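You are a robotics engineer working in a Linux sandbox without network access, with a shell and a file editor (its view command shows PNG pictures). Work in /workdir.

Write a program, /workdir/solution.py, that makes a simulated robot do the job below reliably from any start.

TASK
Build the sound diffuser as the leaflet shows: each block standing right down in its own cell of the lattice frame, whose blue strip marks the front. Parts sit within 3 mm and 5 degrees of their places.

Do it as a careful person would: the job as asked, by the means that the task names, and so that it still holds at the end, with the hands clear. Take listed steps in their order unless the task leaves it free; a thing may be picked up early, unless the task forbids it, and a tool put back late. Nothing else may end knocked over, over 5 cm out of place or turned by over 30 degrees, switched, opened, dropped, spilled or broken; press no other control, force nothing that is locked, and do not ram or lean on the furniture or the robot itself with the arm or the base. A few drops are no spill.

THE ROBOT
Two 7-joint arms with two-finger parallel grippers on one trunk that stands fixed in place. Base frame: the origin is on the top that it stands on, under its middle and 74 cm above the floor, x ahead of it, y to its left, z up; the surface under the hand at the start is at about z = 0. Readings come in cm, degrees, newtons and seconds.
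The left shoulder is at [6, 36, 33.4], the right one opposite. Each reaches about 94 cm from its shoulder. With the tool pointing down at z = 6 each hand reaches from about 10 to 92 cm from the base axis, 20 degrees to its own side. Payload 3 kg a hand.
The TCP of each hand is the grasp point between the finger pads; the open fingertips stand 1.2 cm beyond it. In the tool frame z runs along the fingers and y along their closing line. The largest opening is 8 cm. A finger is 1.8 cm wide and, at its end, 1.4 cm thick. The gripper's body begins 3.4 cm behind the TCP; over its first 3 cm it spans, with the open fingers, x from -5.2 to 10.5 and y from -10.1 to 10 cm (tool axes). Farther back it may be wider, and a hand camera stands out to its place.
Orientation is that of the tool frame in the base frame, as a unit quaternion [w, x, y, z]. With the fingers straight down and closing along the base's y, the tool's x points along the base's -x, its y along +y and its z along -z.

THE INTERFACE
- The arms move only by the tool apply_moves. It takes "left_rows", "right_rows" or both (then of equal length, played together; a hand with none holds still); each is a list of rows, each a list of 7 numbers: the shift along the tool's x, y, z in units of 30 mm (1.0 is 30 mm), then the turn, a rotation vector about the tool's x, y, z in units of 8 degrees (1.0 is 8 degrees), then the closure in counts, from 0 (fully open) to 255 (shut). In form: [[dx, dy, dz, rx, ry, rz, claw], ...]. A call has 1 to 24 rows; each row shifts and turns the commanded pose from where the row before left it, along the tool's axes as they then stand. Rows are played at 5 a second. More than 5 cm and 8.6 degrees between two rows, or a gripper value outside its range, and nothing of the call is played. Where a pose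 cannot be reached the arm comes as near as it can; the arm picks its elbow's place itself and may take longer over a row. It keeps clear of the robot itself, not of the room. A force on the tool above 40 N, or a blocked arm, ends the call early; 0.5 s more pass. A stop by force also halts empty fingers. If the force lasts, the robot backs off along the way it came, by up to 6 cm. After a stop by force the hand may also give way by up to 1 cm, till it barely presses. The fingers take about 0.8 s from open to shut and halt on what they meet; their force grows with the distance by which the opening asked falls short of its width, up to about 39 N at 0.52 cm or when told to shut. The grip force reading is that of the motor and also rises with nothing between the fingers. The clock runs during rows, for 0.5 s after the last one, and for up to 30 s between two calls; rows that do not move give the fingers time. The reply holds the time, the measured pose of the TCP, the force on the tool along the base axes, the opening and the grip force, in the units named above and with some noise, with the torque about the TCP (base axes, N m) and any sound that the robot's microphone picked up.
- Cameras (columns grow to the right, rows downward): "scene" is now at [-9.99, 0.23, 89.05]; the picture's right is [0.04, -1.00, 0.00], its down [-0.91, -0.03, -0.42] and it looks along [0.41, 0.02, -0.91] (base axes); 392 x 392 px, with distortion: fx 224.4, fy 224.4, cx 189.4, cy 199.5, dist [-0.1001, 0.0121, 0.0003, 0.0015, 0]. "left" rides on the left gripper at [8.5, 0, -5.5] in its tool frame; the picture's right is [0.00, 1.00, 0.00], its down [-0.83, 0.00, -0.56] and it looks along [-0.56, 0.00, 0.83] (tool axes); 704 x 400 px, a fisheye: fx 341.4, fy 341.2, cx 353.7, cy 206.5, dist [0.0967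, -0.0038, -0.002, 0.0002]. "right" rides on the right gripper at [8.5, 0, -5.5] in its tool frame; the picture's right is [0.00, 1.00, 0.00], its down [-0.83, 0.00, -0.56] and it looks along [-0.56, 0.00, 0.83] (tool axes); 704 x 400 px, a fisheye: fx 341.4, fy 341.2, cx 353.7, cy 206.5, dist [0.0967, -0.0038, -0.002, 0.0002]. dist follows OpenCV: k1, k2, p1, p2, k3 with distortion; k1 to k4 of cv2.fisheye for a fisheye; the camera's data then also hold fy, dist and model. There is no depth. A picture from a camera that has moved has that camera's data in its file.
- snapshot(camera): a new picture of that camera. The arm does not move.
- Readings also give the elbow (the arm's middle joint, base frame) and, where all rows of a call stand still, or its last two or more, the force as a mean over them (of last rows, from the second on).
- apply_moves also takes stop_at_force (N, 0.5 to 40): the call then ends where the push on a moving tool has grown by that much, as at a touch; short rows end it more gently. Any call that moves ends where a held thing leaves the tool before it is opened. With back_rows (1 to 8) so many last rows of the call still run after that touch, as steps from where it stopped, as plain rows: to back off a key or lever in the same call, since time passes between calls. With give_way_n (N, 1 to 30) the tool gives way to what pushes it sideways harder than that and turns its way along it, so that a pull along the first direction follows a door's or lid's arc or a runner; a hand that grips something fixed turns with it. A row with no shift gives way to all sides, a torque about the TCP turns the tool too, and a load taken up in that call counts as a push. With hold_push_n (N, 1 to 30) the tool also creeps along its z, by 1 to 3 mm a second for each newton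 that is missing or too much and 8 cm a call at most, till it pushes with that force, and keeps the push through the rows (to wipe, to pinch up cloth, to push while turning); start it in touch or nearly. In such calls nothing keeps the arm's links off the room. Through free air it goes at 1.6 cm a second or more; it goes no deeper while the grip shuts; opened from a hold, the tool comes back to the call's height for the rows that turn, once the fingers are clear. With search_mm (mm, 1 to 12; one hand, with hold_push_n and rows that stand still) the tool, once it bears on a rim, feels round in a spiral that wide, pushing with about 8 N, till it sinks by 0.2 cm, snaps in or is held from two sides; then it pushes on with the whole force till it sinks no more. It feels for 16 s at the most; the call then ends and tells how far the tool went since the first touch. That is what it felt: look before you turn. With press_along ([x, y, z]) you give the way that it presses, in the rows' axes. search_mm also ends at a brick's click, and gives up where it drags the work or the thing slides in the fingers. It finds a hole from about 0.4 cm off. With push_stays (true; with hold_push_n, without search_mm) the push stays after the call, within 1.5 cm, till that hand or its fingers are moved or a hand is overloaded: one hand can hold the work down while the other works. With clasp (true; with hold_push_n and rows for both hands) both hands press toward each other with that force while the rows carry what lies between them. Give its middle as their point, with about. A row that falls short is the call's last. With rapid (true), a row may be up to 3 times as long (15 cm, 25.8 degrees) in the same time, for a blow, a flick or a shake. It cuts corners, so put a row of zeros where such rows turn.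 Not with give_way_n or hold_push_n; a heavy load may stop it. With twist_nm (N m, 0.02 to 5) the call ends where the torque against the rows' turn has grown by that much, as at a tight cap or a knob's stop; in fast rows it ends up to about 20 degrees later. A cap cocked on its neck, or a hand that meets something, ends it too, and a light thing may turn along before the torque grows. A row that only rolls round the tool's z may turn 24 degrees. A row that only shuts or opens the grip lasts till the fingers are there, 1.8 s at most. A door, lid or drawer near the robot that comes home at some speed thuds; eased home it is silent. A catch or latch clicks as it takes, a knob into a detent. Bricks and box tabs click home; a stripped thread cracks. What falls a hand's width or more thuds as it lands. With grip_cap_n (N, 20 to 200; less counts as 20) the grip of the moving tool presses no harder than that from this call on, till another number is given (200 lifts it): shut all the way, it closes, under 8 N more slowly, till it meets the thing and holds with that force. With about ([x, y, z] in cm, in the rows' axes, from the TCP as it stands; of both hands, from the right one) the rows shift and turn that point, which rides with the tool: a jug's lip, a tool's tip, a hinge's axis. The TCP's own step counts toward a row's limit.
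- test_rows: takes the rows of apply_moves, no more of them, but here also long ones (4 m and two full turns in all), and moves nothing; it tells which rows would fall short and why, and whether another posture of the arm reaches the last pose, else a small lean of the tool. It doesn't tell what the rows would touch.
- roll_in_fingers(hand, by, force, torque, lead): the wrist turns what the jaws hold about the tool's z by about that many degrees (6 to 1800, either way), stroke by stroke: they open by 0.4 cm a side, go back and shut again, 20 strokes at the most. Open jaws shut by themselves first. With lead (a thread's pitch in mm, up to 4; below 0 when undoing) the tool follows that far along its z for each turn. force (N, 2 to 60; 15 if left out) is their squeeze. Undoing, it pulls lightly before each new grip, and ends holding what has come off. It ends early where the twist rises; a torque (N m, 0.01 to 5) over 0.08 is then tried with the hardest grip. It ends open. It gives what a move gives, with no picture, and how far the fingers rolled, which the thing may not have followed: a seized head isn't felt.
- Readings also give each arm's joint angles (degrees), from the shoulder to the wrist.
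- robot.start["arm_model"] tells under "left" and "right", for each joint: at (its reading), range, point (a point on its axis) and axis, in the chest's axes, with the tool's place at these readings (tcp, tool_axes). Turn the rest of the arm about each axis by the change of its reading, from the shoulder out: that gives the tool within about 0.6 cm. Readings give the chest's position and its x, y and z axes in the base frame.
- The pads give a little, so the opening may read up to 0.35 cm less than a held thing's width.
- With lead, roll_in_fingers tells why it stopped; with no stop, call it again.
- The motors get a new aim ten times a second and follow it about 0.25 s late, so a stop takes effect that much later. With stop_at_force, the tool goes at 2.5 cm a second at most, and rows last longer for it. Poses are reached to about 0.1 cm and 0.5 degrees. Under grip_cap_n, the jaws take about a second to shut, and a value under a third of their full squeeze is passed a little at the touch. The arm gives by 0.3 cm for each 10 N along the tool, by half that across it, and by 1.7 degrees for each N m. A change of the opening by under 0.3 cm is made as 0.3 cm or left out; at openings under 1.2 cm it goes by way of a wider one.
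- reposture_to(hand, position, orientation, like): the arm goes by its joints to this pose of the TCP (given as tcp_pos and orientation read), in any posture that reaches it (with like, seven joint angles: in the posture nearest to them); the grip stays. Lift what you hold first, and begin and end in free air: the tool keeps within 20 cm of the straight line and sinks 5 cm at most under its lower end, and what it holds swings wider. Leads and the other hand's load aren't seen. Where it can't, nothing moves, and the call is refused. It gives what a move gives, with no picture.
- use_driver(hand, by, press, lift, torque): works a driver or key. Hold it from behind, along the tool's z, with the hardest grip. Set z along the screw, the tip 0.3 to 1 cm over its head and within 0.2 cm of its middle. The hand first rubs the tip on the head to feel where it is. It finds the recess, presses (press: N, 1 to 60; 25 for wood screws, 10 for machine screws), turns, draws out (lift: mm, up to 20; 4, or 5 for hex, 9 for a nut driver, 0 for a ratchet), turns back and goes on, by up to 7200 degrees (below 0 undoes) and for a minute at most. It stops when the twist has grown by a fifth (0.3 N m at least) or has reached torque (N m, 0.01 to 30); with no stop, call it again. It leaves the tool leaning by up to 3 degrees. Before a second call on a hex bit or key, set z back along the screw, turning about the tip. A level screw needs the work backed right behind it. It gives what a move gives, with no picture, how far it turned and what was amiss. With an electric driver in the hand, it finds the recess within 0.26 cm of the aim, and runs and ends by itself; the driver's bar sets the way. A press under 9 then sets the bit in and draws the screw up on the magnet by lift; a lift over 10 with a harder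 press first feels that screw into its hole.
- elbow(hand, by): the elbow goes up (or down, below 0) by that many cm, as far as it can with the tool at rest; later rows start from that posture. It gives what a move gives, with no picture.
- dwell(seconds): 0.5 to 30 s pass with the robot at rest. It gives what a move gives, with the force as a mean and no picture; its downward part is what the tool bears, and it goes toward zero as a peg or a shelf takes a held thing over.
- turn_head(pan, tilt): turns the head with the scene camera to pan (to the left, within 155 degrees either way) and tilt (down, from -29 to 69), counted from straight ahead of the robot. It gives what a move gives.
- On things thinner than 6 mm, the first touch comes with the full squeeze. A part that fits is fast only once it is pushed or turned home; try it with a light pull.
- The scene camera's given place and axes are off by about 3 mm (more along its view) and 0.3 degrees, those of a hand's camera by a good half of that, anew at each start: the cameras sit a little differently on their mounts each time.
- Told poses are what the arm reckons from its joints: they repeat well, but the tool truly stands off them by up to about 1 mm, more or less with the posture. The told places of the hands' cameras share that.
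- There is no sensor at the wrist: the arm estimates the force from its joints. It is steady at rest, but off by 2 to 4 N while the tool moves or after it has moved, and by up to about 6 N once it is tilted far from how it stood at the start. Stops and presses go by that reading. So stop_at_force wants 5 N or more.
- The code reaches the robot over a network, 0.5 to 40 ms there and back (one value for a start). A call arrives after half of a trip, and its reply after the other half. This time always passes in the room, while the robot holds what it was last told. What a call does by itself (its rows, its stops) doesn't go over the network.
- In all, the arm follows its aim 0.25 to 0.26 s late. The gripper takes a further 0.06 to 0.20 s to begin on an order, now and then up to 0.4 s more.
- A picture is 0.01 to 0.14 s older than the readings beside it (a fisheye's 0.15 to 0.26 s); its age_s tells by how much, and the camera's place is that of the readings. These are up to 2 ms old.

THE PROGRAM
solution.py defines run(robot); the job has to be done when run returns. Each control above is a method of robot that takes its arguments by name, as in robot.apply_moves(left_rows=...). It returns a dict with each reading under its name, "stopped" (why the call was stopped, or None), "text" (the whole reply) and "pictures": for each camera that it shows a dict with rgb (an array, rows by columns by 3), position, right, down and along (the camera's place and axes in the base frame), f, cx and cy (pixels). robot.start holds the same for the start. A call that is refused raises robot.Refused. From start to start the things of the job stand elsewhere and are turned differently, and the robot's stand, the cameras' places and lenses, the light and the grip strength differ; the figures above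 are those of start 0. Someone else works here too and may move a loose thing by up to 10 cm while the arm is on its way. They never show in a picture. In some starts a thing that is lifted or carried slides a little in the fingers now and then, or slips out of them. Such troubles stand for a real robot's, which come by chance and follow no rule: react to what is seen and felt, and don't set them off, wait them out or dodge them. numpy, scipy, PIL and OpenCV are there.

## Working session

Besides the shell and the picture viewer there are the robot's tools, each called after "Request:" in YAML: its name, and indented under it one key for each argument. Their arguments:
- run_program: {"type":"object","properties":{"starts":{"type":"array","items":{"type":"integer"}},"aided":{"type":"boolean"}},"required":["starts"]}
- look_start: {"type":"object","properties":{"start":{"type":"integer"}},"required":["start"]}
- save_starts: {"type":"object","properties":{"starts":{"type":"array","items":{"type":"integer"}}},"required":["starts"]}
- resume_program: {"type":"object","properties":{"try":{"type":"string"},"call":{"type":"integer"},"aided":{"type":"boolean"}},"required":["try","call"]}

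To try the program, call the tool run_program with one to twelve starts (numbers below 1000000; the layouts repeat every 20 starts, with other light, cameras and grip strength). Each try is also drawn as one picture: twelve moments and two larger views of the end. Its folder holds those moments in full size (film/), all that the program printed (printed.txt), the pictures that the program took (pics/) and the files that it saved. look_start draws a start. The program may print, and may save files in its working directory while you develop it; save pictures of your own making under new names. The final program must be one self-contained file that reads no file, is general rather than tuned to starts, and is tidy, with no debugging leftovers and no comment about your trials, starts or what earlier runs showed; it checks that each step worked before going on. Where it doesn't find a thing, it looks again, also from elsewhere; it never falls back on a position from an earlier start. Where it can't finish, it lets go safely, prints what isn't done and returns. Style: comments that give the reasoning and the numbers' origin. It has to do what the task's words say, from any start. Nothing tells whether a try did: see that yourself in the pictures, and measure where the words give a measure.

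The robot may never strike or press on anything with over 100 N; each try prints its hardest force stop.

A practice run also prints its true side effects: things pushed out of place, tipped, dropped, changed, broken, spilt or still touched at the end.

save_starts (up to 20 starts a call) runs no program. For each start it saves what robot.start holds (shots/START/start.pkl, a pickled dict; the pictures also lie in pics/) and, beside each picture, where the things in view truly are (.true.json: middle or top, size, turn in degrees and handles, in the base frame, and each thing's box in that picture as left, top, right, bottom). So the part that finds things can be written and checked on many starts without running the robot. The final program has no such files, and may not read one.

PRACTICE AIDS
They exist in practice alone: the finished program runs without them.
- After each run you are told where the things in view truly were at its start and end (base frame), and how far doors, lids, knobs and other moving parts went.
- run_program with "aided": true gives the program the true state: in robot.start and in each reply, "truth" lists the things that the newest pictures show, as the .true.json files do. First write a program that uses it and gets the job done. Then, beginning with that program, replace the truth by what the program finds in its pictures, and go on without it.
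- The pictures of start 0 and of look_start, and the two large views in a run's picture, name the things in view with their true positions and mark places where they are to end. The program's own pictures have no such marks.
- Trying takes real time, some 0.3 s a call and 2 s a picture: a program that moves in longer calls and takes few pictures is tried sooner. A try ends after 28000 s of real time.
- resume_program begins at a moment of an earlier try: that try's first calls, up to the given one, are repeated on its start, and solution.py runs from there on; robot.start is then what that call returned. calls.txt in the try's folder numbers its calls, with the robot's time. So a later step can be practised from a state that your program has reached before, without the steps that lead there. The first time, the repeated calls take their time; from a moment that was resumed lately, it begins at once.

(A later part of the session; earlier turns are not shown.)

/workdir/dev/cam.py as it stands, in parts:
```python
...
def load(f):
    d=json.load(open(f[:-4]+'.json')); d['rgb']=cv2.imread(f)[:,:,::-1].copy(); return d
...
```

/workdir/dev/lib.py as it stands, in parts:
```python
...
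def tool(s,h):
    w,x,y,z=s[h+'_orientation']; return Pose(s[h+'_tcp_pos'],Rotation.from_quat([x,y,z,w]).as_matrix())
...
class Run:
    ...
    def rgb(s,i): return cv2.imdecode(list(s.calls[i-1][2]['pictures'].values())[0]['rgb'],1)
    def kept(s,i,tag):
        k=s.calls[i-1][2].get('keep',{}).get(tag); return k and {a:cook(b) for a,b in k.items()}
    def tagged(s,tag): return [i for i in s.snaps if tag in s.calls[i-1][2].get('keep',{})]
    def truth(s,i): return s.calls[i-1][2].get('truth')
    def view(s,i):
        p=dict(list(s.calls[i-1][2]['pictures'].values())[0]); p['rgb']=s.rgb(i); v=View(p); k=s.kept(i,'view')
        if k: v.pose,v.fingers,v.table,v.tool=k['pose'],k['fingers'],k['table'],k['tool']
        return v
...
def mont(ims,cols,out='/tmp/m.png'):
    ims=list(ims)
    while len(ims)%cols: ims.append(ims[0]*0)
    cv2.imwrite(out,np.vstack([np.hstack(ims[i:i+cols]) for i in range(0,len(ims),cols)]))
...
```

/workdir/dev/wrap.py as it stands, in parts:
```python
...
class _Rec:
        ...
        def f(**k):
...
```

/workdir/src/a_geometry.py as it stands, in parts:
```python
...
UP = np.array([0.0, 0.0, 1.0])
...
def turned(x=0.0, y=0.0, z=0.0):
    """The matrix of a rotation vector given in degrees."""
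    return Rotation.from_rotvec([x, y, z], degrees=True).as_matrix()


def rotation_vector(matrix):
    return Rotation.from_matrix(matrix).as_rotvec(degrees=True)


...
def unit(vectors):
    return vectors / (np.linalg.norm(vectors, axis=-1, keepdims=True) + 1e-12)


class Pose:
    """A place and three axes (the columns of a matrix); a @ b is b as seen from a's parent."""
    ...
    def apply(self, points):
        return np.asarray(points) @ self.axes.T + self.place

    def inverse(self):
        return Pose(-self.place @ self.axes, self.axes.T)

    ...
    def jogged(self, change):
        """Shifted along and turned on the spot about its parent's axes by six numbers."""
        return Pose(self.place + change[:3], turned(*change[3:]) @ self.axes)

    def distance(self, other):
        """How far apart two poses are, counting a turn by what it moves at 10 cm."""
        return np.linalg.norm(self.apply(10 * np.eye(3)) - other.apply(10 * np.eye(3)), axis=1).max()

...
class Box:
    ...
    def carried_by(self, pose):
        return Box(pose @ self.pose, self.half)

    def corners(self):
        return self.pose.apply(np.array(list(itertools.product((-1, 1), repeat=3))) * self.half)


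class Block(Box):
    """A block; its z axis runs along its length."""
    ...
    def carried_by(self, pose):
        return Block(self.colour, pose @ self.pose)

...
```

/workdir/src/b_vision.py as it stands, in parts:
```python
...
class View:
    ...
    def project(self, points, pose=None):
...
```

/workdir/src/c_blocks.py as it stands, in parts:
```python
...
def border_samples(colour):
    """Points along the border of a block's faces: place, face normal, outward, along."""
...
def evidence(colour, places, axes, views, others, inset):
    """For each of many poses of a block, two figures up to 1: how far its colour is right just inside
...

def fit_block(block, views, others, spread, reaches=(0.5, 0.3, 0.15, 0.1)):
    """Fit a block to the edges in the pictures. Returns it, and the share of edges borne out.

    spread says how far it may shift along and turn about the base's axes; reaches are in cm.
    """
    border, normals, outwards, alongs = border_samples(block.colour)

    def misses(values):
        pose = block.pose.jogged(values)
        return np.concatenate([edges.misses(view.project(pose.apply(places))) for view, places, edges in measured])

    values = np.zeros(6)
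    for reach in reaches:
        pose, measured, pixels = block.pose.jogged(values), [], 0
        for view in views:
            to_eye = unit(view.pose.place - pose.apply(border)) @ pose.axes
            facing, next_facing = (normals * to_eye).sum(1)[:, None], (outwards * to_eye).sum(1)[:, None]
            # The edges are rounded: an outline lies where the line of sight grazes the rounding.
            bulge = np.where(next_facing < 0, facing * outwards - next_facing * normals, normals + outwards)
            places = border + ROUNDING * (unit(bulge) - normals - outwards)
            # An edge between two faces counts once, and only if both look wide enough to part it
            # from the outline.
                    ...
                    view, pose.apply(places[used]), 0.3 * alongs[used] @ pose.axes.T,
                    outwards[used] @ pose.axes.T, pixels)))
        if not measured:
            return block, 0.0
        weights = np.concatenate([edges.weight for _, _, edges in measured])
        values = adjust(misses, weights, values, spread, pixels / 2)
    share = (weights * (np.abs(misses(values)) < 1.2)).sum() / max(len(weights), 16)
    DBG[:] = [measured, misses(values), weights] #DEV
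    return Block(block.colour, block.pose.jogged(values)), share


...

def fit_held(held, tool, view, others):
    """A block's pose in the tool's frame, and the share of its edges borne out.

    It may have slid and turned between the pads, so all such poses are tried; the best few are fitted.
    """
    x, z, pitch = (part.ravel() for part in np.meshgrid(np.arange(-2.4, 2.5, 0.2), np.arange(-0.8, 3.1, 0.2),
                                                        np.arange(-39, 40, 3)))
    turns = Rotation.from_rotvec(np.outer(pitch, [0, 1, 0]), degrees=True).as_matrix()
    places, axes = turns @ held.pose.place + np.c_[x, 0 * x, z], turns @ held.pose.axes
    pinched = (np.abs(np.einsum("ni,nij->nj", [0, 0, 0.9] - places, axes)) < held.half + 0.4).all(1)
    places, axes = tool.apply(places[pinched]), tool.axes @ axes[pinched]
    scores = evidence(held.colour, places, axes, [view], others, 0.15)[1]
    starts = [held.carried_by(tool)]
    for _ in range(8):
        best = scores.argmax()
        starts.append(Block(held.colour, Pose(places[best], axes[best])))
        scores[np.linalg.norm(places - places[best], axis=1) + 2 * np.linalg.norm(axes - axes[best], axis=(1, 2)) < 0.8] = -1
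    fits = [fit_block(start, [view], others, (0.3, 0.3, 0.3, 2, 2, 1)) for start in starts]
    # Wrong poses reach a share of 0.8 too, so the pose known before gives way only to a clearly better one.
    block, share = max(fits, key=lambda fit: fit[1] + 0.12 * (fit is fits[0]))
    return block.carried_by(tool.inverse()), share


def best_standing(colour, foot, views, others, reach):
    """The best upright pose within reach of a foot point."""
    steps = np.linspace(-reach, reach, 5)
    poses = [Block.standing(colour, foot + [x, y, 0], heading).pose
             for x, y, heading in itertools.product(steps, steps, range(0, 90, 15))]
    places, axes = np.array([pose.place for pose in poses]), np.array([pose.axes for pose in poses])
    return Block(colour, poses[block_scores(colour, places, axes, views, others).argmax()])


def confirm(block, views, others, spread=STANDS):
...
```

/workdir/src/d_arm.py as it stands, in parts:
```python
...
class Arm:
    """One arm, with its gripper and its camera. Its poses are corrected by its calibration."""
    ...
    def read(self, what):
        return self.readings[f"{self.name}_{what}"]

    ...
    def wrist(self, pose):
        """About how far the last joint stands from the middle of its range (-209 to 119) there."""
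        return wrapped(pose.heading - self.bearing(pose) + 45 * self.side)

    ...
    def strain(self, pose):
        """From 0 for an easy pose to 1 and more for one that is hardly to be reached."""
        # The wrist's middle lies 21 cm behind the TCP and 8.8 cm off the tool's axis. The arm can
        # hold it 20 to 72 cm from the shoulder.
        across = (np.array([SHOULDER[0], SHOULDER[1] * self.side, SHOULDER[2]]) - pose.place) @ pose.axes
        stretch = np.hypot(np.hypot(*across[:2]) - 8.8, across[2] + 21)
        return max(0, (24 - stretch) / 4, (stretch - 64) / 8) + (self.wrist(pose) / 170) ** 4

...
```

```bash
cd /workdir && cp src/c_blocks.py /tmp/c_old.py && python3 - <<'E'
import re
s=open('/workdir/src/c_blocks.py').read()
s=s.replace('''def fit_block(block, views, others, spread, reaches=(0.5, 0.3, 0.15, 0.1)):
    """Fit a block to the edges in the pictures. Returns it, and the share of edges borne out.

    spread says how far it may shift along and turn about the base's axes; reaches are in cm.
    """
    border, normals, outwards, alongs = border_samples(block.colour)

    def misses(values):
        pose = block.pose.jogged(values)
''','''def fit_block(block, views, others, spread, reaches=(0.5, 0.3, 0.15, 0.1), axes=np.eye(3)):
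    """Fit a block to the edges in the pictures. Returns it, and the share of edges borne out.

    spread says how far it may shift along and turn about the axes; reaches are in cm.
    """
    border, normals, outwards, alongs = border_samples(block.colour)

    def moved(values):
        return Pose(block.pose.place + axes @ values[:3], turned(*axes @ values[3:]) @ block.pose.axes)

    def misses(values):
        pose = moved(values)
''')
s=s.replace("pose, measured, pixels = block.pose.jogged(values), [], 0","pose, measured, pixels = moved(values), [], 0")
s=s.replace("return Block(block.colour, block.pose.jogged(values)), share","return Block(block.colour, moved(values)), share")
a=s.index('def fit_held'); b=s.index('def best_standing')
s=s[:a]+'''def fit_held(held, tool, view, others):
    """A block's pose in the tool's frame, and how well the picture bears it out.

    It may have slid and turned between the pads, so all such poses are tried; the best few are fitted.
    """
    x, z, pitch = (part.ravel() for part in np.meshgrid(np.arange(-2.4, 2.5, 0.2), np.arange(-0.8, 3.1, 0.2),
                                                        np.arange(-39, 40, 3)))
    turns = Rotation.from_rotvec(np.outer(pitch, [0, 1, 0]), degrees=True).as_matrix()
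    places, axes = turns @ held.pose.place + np.c_[x, 0 * x, z], turns @ held.pose.axes
    pinched = (np.abs(np.einsum("ni,nij->nj", [0, 0, 0.9] - places, axes)) < held.half + 0.4).all(1)
    places, axes = tool.apply(places[pinched]), tool.axes @ axes[pinched]
    scores = evidence(held.colour, places, axes, [view], others, 0.15)[1]
    starts = [held.carried_by(tool)]
    for _ in range(8):
        best = scores.argmax()
        starts.append(Block(held.colour, Pose(places[best], axes[best])))
        apart = np.linalg.norm(places - places[best], axis=1) + 2 * np.linalg.norm(axes - axes[best], axis=(1, 2))
        scores[apart < 0.8] = -1
    fits = []
    for start in starts:
        # The pads leave it free in their plane only.
        block, share = fit_block(start, [view], others, HSPREAD, HREACH, tool.axes)
        edge = evidence(held.colour, block.pose.place[None], block.pose.axes[None], [view], others, 0.1)[1][0]
        fits.append((block, (share + edge) / 2, share, edge))
    # Wrong poses can score nearly as high, so the pose known before gives way only to a clearly better one.
    block, quality, *_ = max(fits, key=lambda fit: fit[1] + 0.12 * (fit is fits[0]))
    FITS[:] = fits #DEV
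    return block.carried_by(tool.inverse()), quality
HSPREAD, HREACH, FITS = (0.3, 0.05, 0.3, 0.5, 2, 0.5), (0.25, 0.15, 0.1), []


'''+s[b:]
open('/workdir/src/c_blocks.py','w').write(s)
E
cat > dev/h1.py <<'E'
# fit_held on all logged in-hand pictures: unchanged prior, and a prior that is off by a slide
exec(open('/workdir/dev/lib.py').read())
import os,sys
part=int(sys.argv[1]); rnd=np.random.default_rng(part); out=[]
runs=[r for r in sorted(os.listdir('/workdir/runs')) if r>='014' and os.path.exists(f'/workdir/runs/{r}/calls.pkl')]
if len(sys.argv)>2: runs=[r for r in runs if r>=sys.argv[2]]
for r in runs:
    R=Run(r)
    for i in R.tagged('measure')[part::2]:
        v=R.view(i); k=R.kept(i,'measure'); b=k['block']; T=R.truth(i)
        if not hasattr(v,'tool') or not T: continue
        t=min((t for t in T if t['name'].startswith(b.colour)),key=lambda t:np.linalg.norm(b.pose.place-t['centre']),default=None)
        if t is None: continue
        h0=b.carried_by(v.tool.inverse()); h,q=fit_held(h0,v.tool,v,k['others']); f=h.carried_by(v.tool)
        own=FITS[0][1]; rival=max([x[1] for x in FITS if x[0].pose.distance(f.pose)>0.6],default=0)
        p=rnd.uniform(-1,1,3)*[0.8,0.6,10]; p[1]=abs(p[1])+0.7
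        off=h.carried_by(Pose([p[0],0,p[1]],turned(y=p[2])).inverse()); h2,q2=fit_held(off,v.tool,v,k['others'])
        out.append((r,i,b.colour,(f.pose.place-t['centre'])*10,(h.pose.place-h0.pose.place)*10,rotation_vector(h.pose.axes@h0.pose.axes.T),q,own,rival,h2.pose.distance(h.pose),f.lean,t['tilt']))
pickle.dump(out,open(f'/tmp/h{part}.pkl','wb'))
E
cat > dev/h2.py <<'E'
import pickle,numpy as np
np.set_printoptions(linewidth=200,suppress=True,precision=2)
O=sum((pickle.load(open(f'/tmp/h{p}.pkl','rb')) for p in (0,1)),[]); print(len(O))
e=np.array([o[3] for o in O]); c=np.array([np.r_[o[4],o[5]] for o in O]); ok=np.abs(c[:,:3]).max(1)<3
print('err vs truth mm: median',np.median(e,0),'sd',e[ok].std(0)); print('chg sd',c[ok].std(0),'max',np.abs(c[ok]).max(0))
print('quality pct',np.percentile([o[6] for o in O],[0,5,25,50]),'margin pct',np.percentile([o[6]-o[8] for o in O],[0,5,25,50]),'refound within .15/.4',np.mean([o[9]<.15 for o in O]),np.mean([o[9]<.4 for o in O]))
for o in O:
    if np.abs(o[4]).max()>2 or np.abs(o[5]).max()>2 or np.abs(o[3]).max()>3 or o[9]>0.4 or o[6]<0.55: print(o[0],o[1],o[2],'err',o[3].round(1),'chg',o[4].round(1),o[5].round(1),'q %.2f own %.2f rival %.2f refound %.2f lean %.0f/%d'%o[6:])
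E
(python3 dev/h1.py 0 & python3 dev/h1.py 1; wait); python3 dev/h2.py
```

```text
161
err vs truth mm: median [ 0.2  -0.95  0.94] sd [2.06 1.8  0.68]
chg sd [0.6  0.39 0.71 0.2  0.56 0.12] max [2.56 1.22 2.38 0.74 2.18 0.38]
quality pct [0.5  0.62 0.72 0.77] margin pct [-0.12 -0.02  0.09  0.14] refound within .15/.4 0.7453416149068323 0.84472049689441
014_start30 78 white err [ 3.6 -0.9  1.1] chg [-1.  -0.2 -0.2] [ 0.2  0.2 -0.1] q 0.80 own 0.80 rival 0.68 refound 0.36 lean 0/0
014_start30 159 white err [ 2.4 -3.3  0.5] chg [-0.3 -0.1 -0.1] [ 0.  -0.6  0.1] q 0.75 own 0.75 rival 0.76 refound 1.13 lean 2/0
014_start30 224 white err [ 2.2 -3.3 -0.4] chg [-0.8 -0.2  0.8] [-0.1  0.3 -0.1] q 0.66 own 0.66 rival 0.65 refound 0.87 lean 0/1
014_start30 662 black err [ 1.4 -2.3  0.8] chg [-2.4 -0.1  0.8] [ 0.3 -1.1 -0. ] q 0.66 own 0.66 rival 0.71 refound 0.03 lean 1/1
015_start1 113 white err [ 1.4 -5.   0.3] chg [-0.2  0.8 -0.3] [0.1 0.  0.1] q 0.89 own 0.89 rival 0.72 refound 0.04 lean 0/0
015_start1 146 white err [ 1.2 -4.1  0.4] chg [-0.9  0.2  0.2] [-0.1  0.1  0.1] q 0.89 own 0.89 rival 0.74 refound 0.04 lean 0/0
015_start2 221 orange err [-1.1  0.1  0.6] chg [-0.5 -0.   0.2] [-0.1 -0.1 -0. ] q 0.75 own 0.75 rival 0.64 refound 1.97 lean 0/0
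015_start2 254 orange err [-0.8  0.2  0.9] chg [-0.2 -0.3 -0.4] [ 0.1 -0.3 -0.2] q 0.61 own 0.61 rival 0.63 refound 1.80 lean 0/0
015_start2 349 teal err [0.9 1.1 0.5] chg [-0.4 -0.4 -0.3] [-0.4  0.4 -0.1] q 0.71 own 0.71 rival 0.57 refound 1.49 lean 1/1
015_start3 139 white err [ 0.2 -4.2 -0. ] chg [-0.4 -0.1 -0.8] [ 0.2  0.1 -0. ] q 0.84 own 0.84 rival 0.71 refound 0.06 lean 0/0
015_start3 174 white err [ 0.6 -3.9  0.2] chg [-0.8 -0.8  0.8] [ 0.1  0.1 -0.2] q 0.84 own 0.84 rival 0.64 refound 0.04 lean 0/0
015_start5 210 orange err [-3.7  0.4  0.3] chg [-1.3  0.1 -0.5] [ 0.3 -0.3 -0. ] q 0.77 own 0.77 rival 0.66 refound 0.02 lean 0/0
015_start5 248 orange err [-4.7 -0.8  0.8] chg [ 1.   0.7 -1.4] [0.1 0.3 0.1] q 0.84 own 0.84 rival 0.64 refound 0.05 lean 0/0
017_start16 92 white err [-1.  -3.2  0.1] chg [-0.7 -0.6 -0.2] [ 0.2 -1.5 -0.2] q 0.84 own 0.84 rival 0.71 refound 0.02 lean 2/1
017_start16 136 white err [-0.9 -2.8  0. ] chg [ 3.5  0.3 15.4] [ 0.2 -0.9  0. ] q 0.84 own 0.50 rival 0.56 refound 0.03 lean 1/1
017_start16 158 white err [-0.8 -2.4  0.5] chg [ 8.8  0.  10.4] [-0.1 28.4  0. ] q 0.87 own 0.31 rival 0.66 refound 0.07 lean 28/27
017_start4 92 white err [ 1.6 -4.2  1.1] chg [-0.4 -0.3 -1. ] [ 0.1 -1.4 -0. ] q 0.78 own 0.78 rival 0.64 refound 0.08 lean 2/1
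017_start5 255 orange err [-3.4 -0.3  0.7] chg [-0.1 -0.4 -0.3] [ 0.2  0.  -0.1] q 0.82 own 0.82 rival 0.67 refound 0.03 lean 0/0
017_start5 377 orange err [-3.6 -0.5  0.5] chg [ 0.6  0.3 -0.5] [-0.1 -0.2  0.1] q 0.79 own 0.79 rival 0.76 refound 0.07 lean 0/0
017_start5 506 teal err [-3.  -0.8  0.7] chg [-0.1 -0.1 -0.6] [ 0.1 -0.5 -0.1] q 0.69 own 0.69 rival 0.73 refound 1.59 lean 1/0
017_start5 571 black err [-3.3 -0.4  1.1] chg [ 0.3  0.2 -0.4] [ 0.1 -0.2 -0. ] q 0.83 own 0.83 rival 0.61 refound 0.02 lean 0/0
017_start5 636 black err [-3.4 -0.6  0.1] chg [ 0.2 -0.  -0.4] [-0.2  0.1  0.1] q 0.80 own 0.80 rival 0.56 refound 0.02 lean 0/0
018_start0 362 orange err [-2.1  3.4 -0.3] chg [0.6 1.2 0.1] [-0.   0.5  0.2] q 0.81 own 0.81 rival 0.58 refound 0.01 lean 1/0
018_start4 95 white err [ 1.7 -4.8  1.7] chg [-0.1 -0.  -1.7] [ 0.3 -1.3 -0. ] q 0.73 own 0.73 rival 0.71 refound 0.26 lean 1/0
018_start4 229 orange err [-0.4 -3.8  0.8] chg [-0.2 -0.2  0.6] [0.3 0.8 0.1] q 0.86 own 0.86 rival 0.67 refound 0.18 lean 1/0
018_start4 412 orange err [ 2.3 -4.6  2.1] chg [-0.5 -0.   0.2] [ 0.   0.5 -0.1] q 0.68 own 0.68 rival 0.72 refound 0.06 lean 1/179
018_start4 427 orange err [ 2.  -3.3  2.7] chg [-0.5  0.2  0.8] [ 0.2  0.5 -0.2] q 0.65 own 0.65 rival 0.62 refound 0.12 lean 1/180
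018_start4 798 black err [ 0.2 -3.2  1.3] chg [ 0.7  0.3 -0.8] [0.1 0.1 0.2] q 0.75 own 0.54 rival 0.47 refound 0.03 lean 0/0
014_start30 90 white err [ 3.4 -1.   0.6] chg [0.1 0.1 0.1] [-0.1  0.1  0.1] q 0.75 own 0.75 rival 0.66 refound 2.52 lean 0/0
014_start30 212 white err [ 2.6 -3.   1. ] chg [-0.2 -0.1 -0.4] [ 0.2 -0.7 -0.2] q 0.80 own 0.80 rival 0.68 refound 0.32 lean 1/0
014_start30 297 orange err [ 1.6 -1.   0.9] chg [-0.4 -0.1  0.3] [0.2 0.5 0. ] q 0.71 own 0.71 rival 0.59 refound 1.37 lean 0/0
014_start30 337 orange err [ 1.  -0.7  1.1] chg [-0.1 -0.2 -0.6] [ 0.2 -1.1  0. ] q 0.73 own 0.73 rival 0.64 refound 0.55 lean 1/0
014_start30 375 orange err [-0.1 -1.9  0.2] chg [-1.5  0.1  1. ] [ 0.1 -0.6  0.1] q 0.53 own 0.53 rival 0.51 refound 0.25 lean 1/1
014_start30 434 teal err [ 2.1 -1.8  1.5] chg [-0.  -0.2 -0.6] [-0.1  0.1 -0. ] q 0.68 own 0.68 rival 0.64 refound 1.54 lean 0/0
014_start30 480 teal err [ 3.1 -2.6  1.5] chg [ 0.7 -0.2 -0.4] [ 0.2 -0.1 -0.2] q 0.63 own 0.63 rival 0.65 refound 1.46 lean 1/0
014_start30 519 teal err [ 3.  -0.1 -0.5] chg [-0.1  0.1  0.1] [0.2 0.6 0.1] q 0.72 own 0.72 rival 0.52 refound 0.11 lean 1/0
014_start30 555 black err [ 3.1 -0.9  1.4] chg [ 0.9  0.  -0.4] [-0.2  0.2  0.1] q 0.50 own 0.50 rival 0.51 refound 1.41 lean 0/0
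014_start30 593 black err [ 2.2 -1.4  1.3] chg [ 0.1 -0.1 -0.8] [-0.1 -0.   0. ] q 0.52 own 0.52 rival 0.61 refound 8.03 lean 0/1
015_start1 121 white err [ 1.2 -5.  -0.2] chg [-0.1 -0.   0.1] [ 0.   0.2 -0. ] q 0.74 own 0.74 rival 0.86 refound 1.49 lean 0/0
015_start1 154 white err [ 1.3 -4.7  7.6] chg [ 0.   0.  -7.3] [ 0.2  4.6 -0.1] q 0.86 own 0.72 rival 0.83 refound 0.07 lean 4/0
015_start2 87 white err [1.5 0.1 1. ] chg [ 0.   0.4 -0.3] [-0.1 -1.   0. ] q 0.67 own 0.67 rival 0.65 refound 1.52 lean 1/0
015_start2 323 orange err [-0.8 -0.3 -0. ] chg [-1.2 -0.2  0.6] [-0.  -0.4 -0. ] q 0.65 own 0.65 rival 0.76 refound 6.83 lean 0/0
015_start3 149 white err [-0.1 -4.2 -0.6] chg [-0.4 -0.3  0.6] [-0.1  0.4 -0.1] q 0.74 own 0.74 rival 0.86 refound 1.49 lean 1/1
015_start3 250 orange err [-0.4 -2.6  1.6] chg [ 0.9 -0.1 -2.4] [-0.   1.  -0.1] q 0.58 own 0.58 rival 0.55 refound 3.75 lean 1/0
015_start3 494 black err [ 0.3 -1.5  1.8] chg [ 0.4 -0.1 -0.7] [-0.  -0.1 -0.1] q 0.65 own 0.65 rival 0.51 refound 1.98 lean 1/1
015_start5 178 white err [-3.5 -2.   0.2] chg [ 0.4 -0.4 -0.3] [ 0.  -1.  -0.1] q 0.88 own 0.88 rival 0.69 refound 0.01 lean 1/0
015_start5 222 orange err [-4.8  0.3  0.6] chg [-0.7 -0.3  0.3] [ 0.  -0.2 -0.1] q 0.74 own 0.74 rival 0.71 refound 1.08 lean 1/0
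015_start5 260 orange err [-5.2 -0.5  0.2] chg [-0.8 -0.2  0.5] [ 0.2 -0.  -0. ] q 0.73 own 0.73 rival 0.60 refound 0.12 lean 0/0
017_start16 125 white err [-1.1 -2.7  0.4] chg [ 3.3 -0.2 15. ] [ 0.1 -2.6 -0.1] q 0.86 own 0.51 rival 0.61 refound 0.02 lean 2/1
017_start16 145 white err [-0.6 -2.4  1.1] chg [ 9.1  0.1 12.3] [-0.1 18.   0.1] q 0.87 own 0.27 rival 0.67 refound 0.02 lean 18/18
017_start16 172 white err [ 0.1 -2.4  1.1] chg [ 6.1 -0.1  9.1] [ 0.4 20.6 -0.3] q 0.53 own 0.38 rival 0.52 refound 1.79 lean 20/23
017_start4 123 white err [ 1.1 -3.3  0.2] chg [ 0.6  0.2 -1. ] [-0.1 -0.8 -0. ] q 0.73 own 0.73 rival 0.62 refound 0.02 lean 1/0
017_start5 287 orange err [-3.8 -0.5  0.4] chg [ 1.7  0.5 -1.2] [-0.   0.6  0.3] q 0.83 own 0.83 rival 0.62 refound 0.02 lean 1/0
017_start5 345 orange err [-4.4 -0.3  0.8] chg [-0.2 -0.2 -0.2] [0.3 0.1 0. ] q 0.85 own 0.85 rival 0.66 refound 0.03 lean 1/1
017_start5 409 teal err [-3.1 -1.5  0.5] chg [-0.5 -0.2  0. ] [ 0.2  0.5 -0.2] q 0.72 own 0.72 rival 0.61 refound 0.03 lean 1/0
017_start5 473 teal err [-3.1 -0.6  0.5] chg [ 0.2  0.4 -1.5] [ 0.5 -0.5  0.1] q 0.75 own 0.75 rival 0.58 refound 1.18 lean 0/1
017_start5 603 black err [-3.2  0.2 -0.1] chg [ 0.   0.1 -0. ] [-0.  -0.1  0. ] q 0.76 own 0.76 rival 0.58 refound 0.02 lean 0/0
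018_start0 462 teal err [-1.4  2.4  0.9] chg [ 1.3  0.2 -2. ] [ 0.2 -0.2  0.1] q 0.78 own 0.78 rival 0.61 refound 0.01 lean 0/0
018_start0 530 black err [-2.6  1.  -0.4] chg [0.4 0.3 1. ] [0.4 1.3 0. ] q 0.62 own 0.62 rival 0.47 refound 0.61 lean 1/1
018_start16 185 white err [-0.8 -2.3 -0.4] chg [-2.6 -1.   0.7] [ 0.3 -1.  -0.1] q 0.87 own 0.87 rival 0.74 refound 0.05 lean 1/1
018_start4 198 white err [ 1.1 -4.5  0.6] chg [-0.2  0.6 -1.5] [ 0.1 -0.5  0.1] q 0.88 own 0.88 rival 0.62 refound 0.06 lean 0/0
018_start4 261 orange err [-0.6 -3.6 -0. ] chg [-0.4  0.5  0.5] [-0.2  0.7  0.1] q 0.86 own 0.86 rival 0.65 refound 0.04 lean 1/0
018_start4 421 orange err [ 2.1 -3.8  2.3] chg [ 0.1 -0.1 -0.1] [-0.2 -0.1  0.2] q 0.72 own 0.72 rival 0.64 refound 0.49 lean 1/180
018_start4 494 orange err [ 2.  -4.   2.6] chg [-0.6  0.1  0.5] [ 0.1  0.5 -0.2] q 0.72 own 0.72 rival 0.54 refound 0.09 lean 1/180
018_start4 559 teal err [ 1.7 -3.6  0.9] chg [0.2 0.4 0.4] [-0.1  2.2  0.1] q 0.70 own 0.70 rival 0.52 refound 0.47 lean 2/0
018_start4 763 teal err [ 1.5 -4.8  1.9] chg [-0.4  0.3 -0.8] [0.2 0.6 0. ] q 0.76 own 0.76 rival 0.48 refound 0.06 lean 0/0
018_start4 829 black err [-0.2 -3.3  1. ] chg [ 0.1  0.  -0.4] [ 0.2 -0.5  0. ] q 0.78 own 0.54 rival 0.47 refound 0.04 lean 0/0
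```

```bash
cd /workdir && cat > /tmp/k5.py <<'E'
exec(open('/workdir/dev/lib.py').read())
ims=[];RS={}
for r,i in (('015_start1',154),('015_start3',149),('015_start2',323),('015_start2',254),('014_start30',593),('014_start30',480),('017_start5',506),('015_start3',250),('015_start3',494),('017_start16',172)):
    R=RS.get(r) or Run(r); RS={r:R}
    v=R.view(i); k=R.kept(i,'measure'); b=k['block']; fit_held(b.carried_by(v.tool.inverse()),v.tool,v,k['others'])
    own=FITS[0]; riv=max([x for x in FITS if x[0].pose.distance(own[0].pose)>0.6],key=lambda x:x[1])
    im=R.rgb(i)[...,::-1]; im=np.ascontiguousarray((255*(im/255.)**0.7).astype(np.uint8)); im=cv2.resize(im,None,fx=1.5,fy=1.5)
    for f,col in ((own,(0,255,0)),(riv,(0,0,255))):
        bl=f[0]; border,normals,outw,al=border_samples(bl.colour); P=bl.pose.apply(border); u=((normals@bl.pose.axes.T)*(v.pose.place-P)).sum(1)>0
        for p in v.project(P[u]): cv2.circle(im,tuple(((p+.5)*1.5).astype(int).tolist()),2,col,-1)
    im=im[130:600,380:690].copy(); cv2.putText(im,'%.2f/%.2f  %.2f/%.2f'%(*own[2:],*riv[2:]),(3,14),0,0.5,(0,255,255),1); ims.append(im)
mont(ims,5)
E
python3 /tmp/k5.py
```

```text
(no output)
```

View /tmp/m.png

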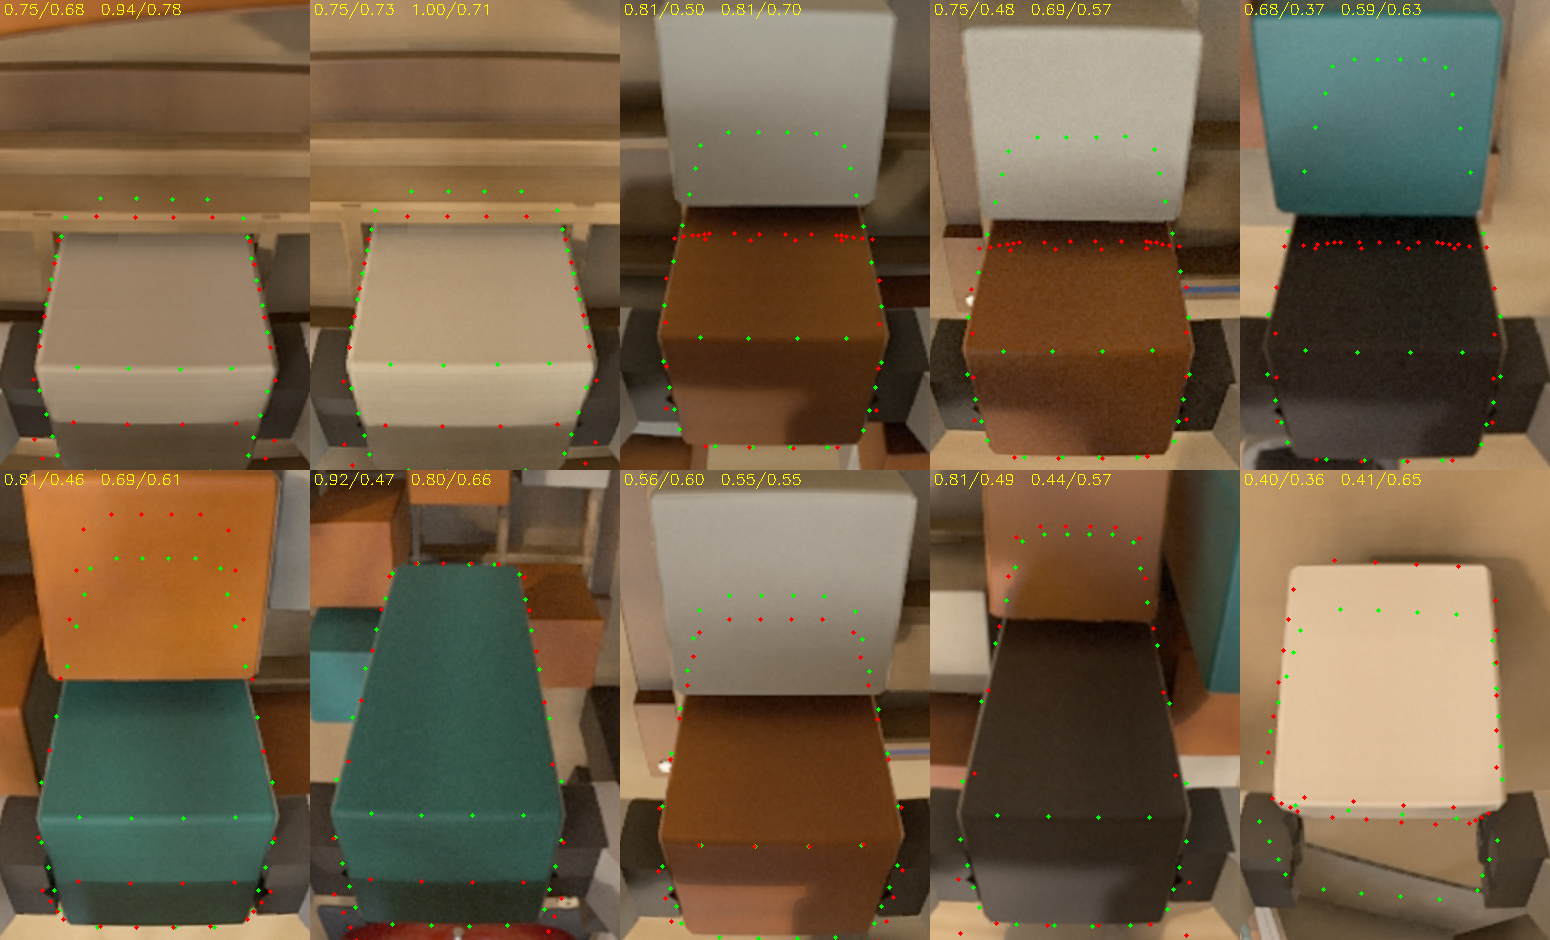

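```bash
cd /workdir && cat > dev/h3.py <<'E'
# cache in-air in-hand pictures
exec(open('/workdir/dev/lib.py').read())
import os
out=[]
for r in [r for r in sorted(os.listdir('/workdir/runs')) if r>='014' and os.path.exists(f'/workdir/runs/{r}/calls.pkl')]:
    R=Run(r)
    for i in R.tagged('measure'):
        v=R.view(i); k=R.kept(i,'measure'); b=k['block']
        if not hasattr(v,'tool') or b.corners()[:,2].min()<2.5: continue
        out.append((r,i))
print(len(out)); pickle.dump(out,open('/tmp/air.pkl','wb'))
E
python3 dev/h3.py; cat > dev/h4.py <<'E'
# candidates of fit_held with per-sample data, for trying scoring rules
exec(open('/workdir/dev/lib.py').read())
import sys
part=int(sys.argv[1]); rnd=np.random.default_rng(part); out=[]; RS={}
A=pickle.load(open('/tmp/air.pkl','rb')); A=A[:len(A)//2] if part==0 else A[len(A)//2:]
for r,i in A:
    R=RS.get(r) or Run(r); RS={r:R}; v=R.view(i); k=R.kept(i,'measure'); b=k['block']
    h0=b.carried_by(v.tool.inverse()); h,q=fit_held(h0,v.tool,v,k['others']); own=FITS[0][1]; f=h.carried_by(v.tool)
    rival=max([x[1] for x in FITS if x[0].pose.distance(f.pose)>0.6],default=0)
    res=[]
    for n in range(2):
        p=rnd.uniform(-1,1,3)*[0.8,0.6,10]; p[1]=abs(p[1])+0.7
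        off=h.carried_by(Pose([p[0],0,p[1]],turned(y=p[2])).inverse()) if n else f.carried_by(Pose(UP*rnd.uniform(0.5,2))).carried_by(v.tool.inverse())
        h2,q2=fit_held(off,v.tool,v,k['others']); res.append(h2.pose.distance(h.pose))
    out.append((r,i,b.colour,(h.pose.place-h0.pose.place)*10,rotation_vector(h.pose.axes@h0.pose.axes.T),q,own,rival,*res))
pickle.dump(out,open(f'/tmp/h{part}.pkl','wb'))
E
cat > dev/h2.py <<'E'
import pickle,numpy as np
np.set_printoptions(linewidth=200,suppress=True,precision=2)
O=sum((pickle.load(open(f'/tmp/h{p}.pkl','rb')) for p in (0,1)),[]); print(len(O))
c=np.array([np.r_[o[3],o[4]] for o in O]); ok=np.abs(c[:,:3]).max(1)<3
print('chg sd',c[ok].std(0),'max',np.abs(c[ok]).max(0))
print('quality pct',np.percentile([o[5] for o in O],[0,5,25,50]),'margin pct',np.percentile([o[5]-o[7] for o in O],[0,5,25,50]),'refound .15/.4',[(np.mean([o[k]<.15 for o in O]).round(2),np.mean([o[k]<.4 for o in O]).round(2)) for k in (8,9)])
for o in [o for o in O if np.abs(o[3]).max()>3 or np.abs(o[4]).max()>2 or max(o[8:])>0.4][:16]: print(o[0],o[1],o[2],'chg',o[3].round(1),o[4].round(1),'q %.2f own %.2f rival %.2f refound %.2f %.2f'%o[5:])
E
(python3 dev/h4.py 0 & python3 dev/h4.py 1; wait); python3 dev/h2.py
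```

```text
133
Still running in the background as job /tmp/bash_jobs.1000/e6d3e2f73e01 (pid 4374).
```

```bash
cat /tmp/bash_jobs.1000/e6d3e2f73e01/stdout /tmp/bash_jobs.1000/e6d3e2f73e01/stderr; cd /workdir; python3 - <<'E'
exec(open('/workdir/dev/lib.py').read())
import cProfile,pstats
R=Run('018_start4'); i=229; v=R.view(i); k=R.kept(i,'measure'); b=k['block']
pr=cProfile.Profile(); pr.enable(); fit_held(b.carried_by(v.tool.inverse()),v.tool,v,k['others']); pr.disable()
pstats.Stats(pr).sort_stats('cumtime').print_stats(7)
E
```

```text
133
133
chg sd [0.56 0.42 0.69 0.21 0.56 0.12] max [2.56 1.22 2.01 0.74 2.18 0.38]
quality pct [0.61 0.67 0.73 0.79] margin pct [-0.04  0.05  0.11  0.16] refound .15/.4 [(np.float64(0.81), np.float64(0.89)), (np.float64(0.83), np.float64(0.91))]
014_start30 78 white chg [-1.  -0.2 -0.2] [ 0.2  0.2 -0.1] q 0.80 own 0.80 rival 0.68 refound 0.01 0.41
014_start30 283 orange chg [ 0.6 -0.3 -0.9] [ 0.1 -0.1 -0.1] q 0.74 own 0.74 rival 0.62 refound 1.81 0.02
014_start30 581 black chg [-0.5 -0.7 -0.1] [-0.4  0.3 -0.2] q 0.71 own 0.71 rival 0.52 refound 0.03 1.77
015_start2 209 orange chg [ 0.4 -0.3  0. ] [-0.   0.4 -0. ] q 0.82 own 0.82 rival 0.60 refound 1.88 0.01
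015_start2 349 teal chg [-0.4 -0.4 -0.3] [-0.4  0.4 -0.1] q 0.71 own 0.71 rival 0.57 refound 2.29 0.11
015_start2 505 black chg [ 0.2  0.4 -0.7] [-0.2  0.2  0.1] q 0.84 own 0.84 rival 0.63 refound 1.96 0.04
015_start3 549 black chg [-0.4 -0.1 -0.6] [-0.   0.3  0.1] q 0.66 own 0.66 rival 0.56 refound 1.84 0.02
017_start16 125 white chg [ 3.3 -0.2 15. ] [ 0.1 -2.6 -0.1] q 0.86 own 0.51 rival 0.61 refound 0.01 0.02
017_start16 136 white chg [ 3.5  0.3 15.4] [ 0.2 -0.9  0. ] q 0.84 own 0.50 rival 0.56 refound 0.02 0.03
017_start16 145 white chg [ 9.1  0.1 12.3] [-0.1 18.   0.1] q 0.87 own 0.27 rival 0.67 refound 0.02 0.02
017_start16 158 white chg [ 8.8  0.  10.4] [-0.1 28.4  0. ] q 0.87 own 0.31 rival 0.66 refound 0.06 0.40
017_start4 318 orange chg [-0.2  0.9  0.9] [0.1 0.5 0. ] q 0.77 own 0.77 rival 0.70 refound 1.22 0.06
017_start5 473 teal chg [ 0.2  0.4 -1.5] [ 0.5 -0.5  0.1] q 0.75 own 0.75 rival 0.58 refound 1.17 0.03
017_start5 506 teal chg [-0.1 -0.1 -0.6] [ 0.1 -0.5 -0.1] q 0.69 own 0.69 rival 0.73 refound 2.35 1.09
018_start0 194 orange chg [-0.  -0.5 -0.1] [ 0.1  0.4 -0.2] q 0.76 own 0.76 rival 0.64 refound 0.04 1.49
018_start16 185 white chg [-2.6 -1.   0.7] [ 0.3 -1.  -0.1] q 0.87 own 0.87 rival 0.74 refound 0.03 0.48
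         59385 function calls in 2.324 seconds

   Ordered by: cumulative time
   List reduced from 180 to 7 due to restriction <7>

   ncalls  tottime  percall  cumtime  percall filename:lineno(function)
        1    0.011    0.011    2.324    2.324 /workdir/src/c_blocks.py:91(fit_held)
       10    0.169    0.017    2.175    0.218 /workdir/src/c_blocks.py:17(evidence)
       31    0.734    0.024    0.734    0.024 {built-in method numpy._core._multiarray_umath.c_einsum}
       40    0.000    0.000    0.734    0.018 /workdir/src/c_blocks.py:20(<genexpr>)
       37    0.218    0.006    0.688    0.019 /workdir/src/b_vision.py:59(sees)
     1452    0.527    0.000    0.527    0.000 {method 'reduce' of 'numpy.ufunc' objects}
```

```bash
cd /workdir && cat > /tmp/k6.py <<'E'
exec(open('/workdir/dev/lib.py').read())
import os
D=[]
for r in [r for r in sorted(os.listdir('/workdir/runs')) if r>='017' and os.path.exists(f'/workdir/runs/{r}/calls.pkl')]:
    R=Run(r)
    for c in R.calls:
        if c[0]=='apply_moves' and c[2]:
            h='left' if 'left_rows' in c[1] else 'right'; P=tool(c[2],h); q=c[2][h+'_joint angles']; S=np.array([6,36*(1 if h=='left' else -1),33.4])
            w=P.apply([0,0,-21])-S; rad=unit(w*[1,1,0]); d=P.axes[:,2]
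            lean=np.degrees(np.arcsin(d@rad)); A=Arm(_Rb,h)
            D.append((np.hypot(*w[:2]),w[2],lean,P.tilt,A.strain(P),A.wrist(P)*A.side,*q))
D=np.array(D); print(len(D)); ok=np.abs(D[:,10])<40
X=np.c_[D[:,:3],np.ones(len(D))]; co=np.linalg.lstsq(X[ok],D[ok,11],rcond=None)[0]; print(co,(X@co-D[:,11])[ok].std())
p=X@co
for lo,hi in ((-99,-20),(-20,0),(0,10),(10,20),(20,30),(30,50)):
    m=(p>lo)&(p<=hi)
    if m.any(): print(lo,hi,m.sum(),'q6',np.percentile(D[m,11],[0,50,100]),'q5',np.percentile(np.abs(D[m,10]),[50,100]),'q4',np.percentile(D[m,9],[50,100]),'tilt',np.percentile(D[m,3],[0,50,100]),'strain',np.percentile(D[m,4],[0,50,100]))
print('q6 max',D[:,11].max())
E
python3 /tmp/k6.py
```

```text
1738
[ 0.63  1.58 -1.3   0.83] 4.666397575815368
-99 -20 10 q6 [-32.9   82.55  83.3 ] q5 [145.  149.2] q4 [129.65 158.6 ] tilt [47.64 59.71 60.05] strain [0.   0.05 0.05]
-20 0 17 q6 [-20.3 -13.2  21.1] q5 [30. 95.] q4 [149.5 170.7] tilt [23.1  23.87 48.25] strain [0.   0.   0.65]
0 10 65 q6 [-6.6  9.7 85.4] q5 [ 39.2 125.1] q4 [159.1 169.5] tilt [ 0.23 12.02 59.6 ] strain [0.   0.   1.02]
10 20 184 q6 [ 5.1  15.75 52.  ] q5 [ 9.25 84.  ] q4 [151.75 172.  ] tilt [ 0.11  0.94 58.56] strain [0.   0.   1.02]
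20 30 363 q6 [17.4 25.  65.2] q5 [ 7.7 77.6] q4 [144.8 173.6] tilt [ 0.    0.62 48.44] strain [0.   0.01 1.19]
30 50 640 q6 [27.6 38.1 72.2] q5 [ 4.3 61.3] q4 [137.85 173.2 ] tilt [ 0.    0.36 58.4 ] strain [0.   0.02 1.01]
q6 max 88.8
```

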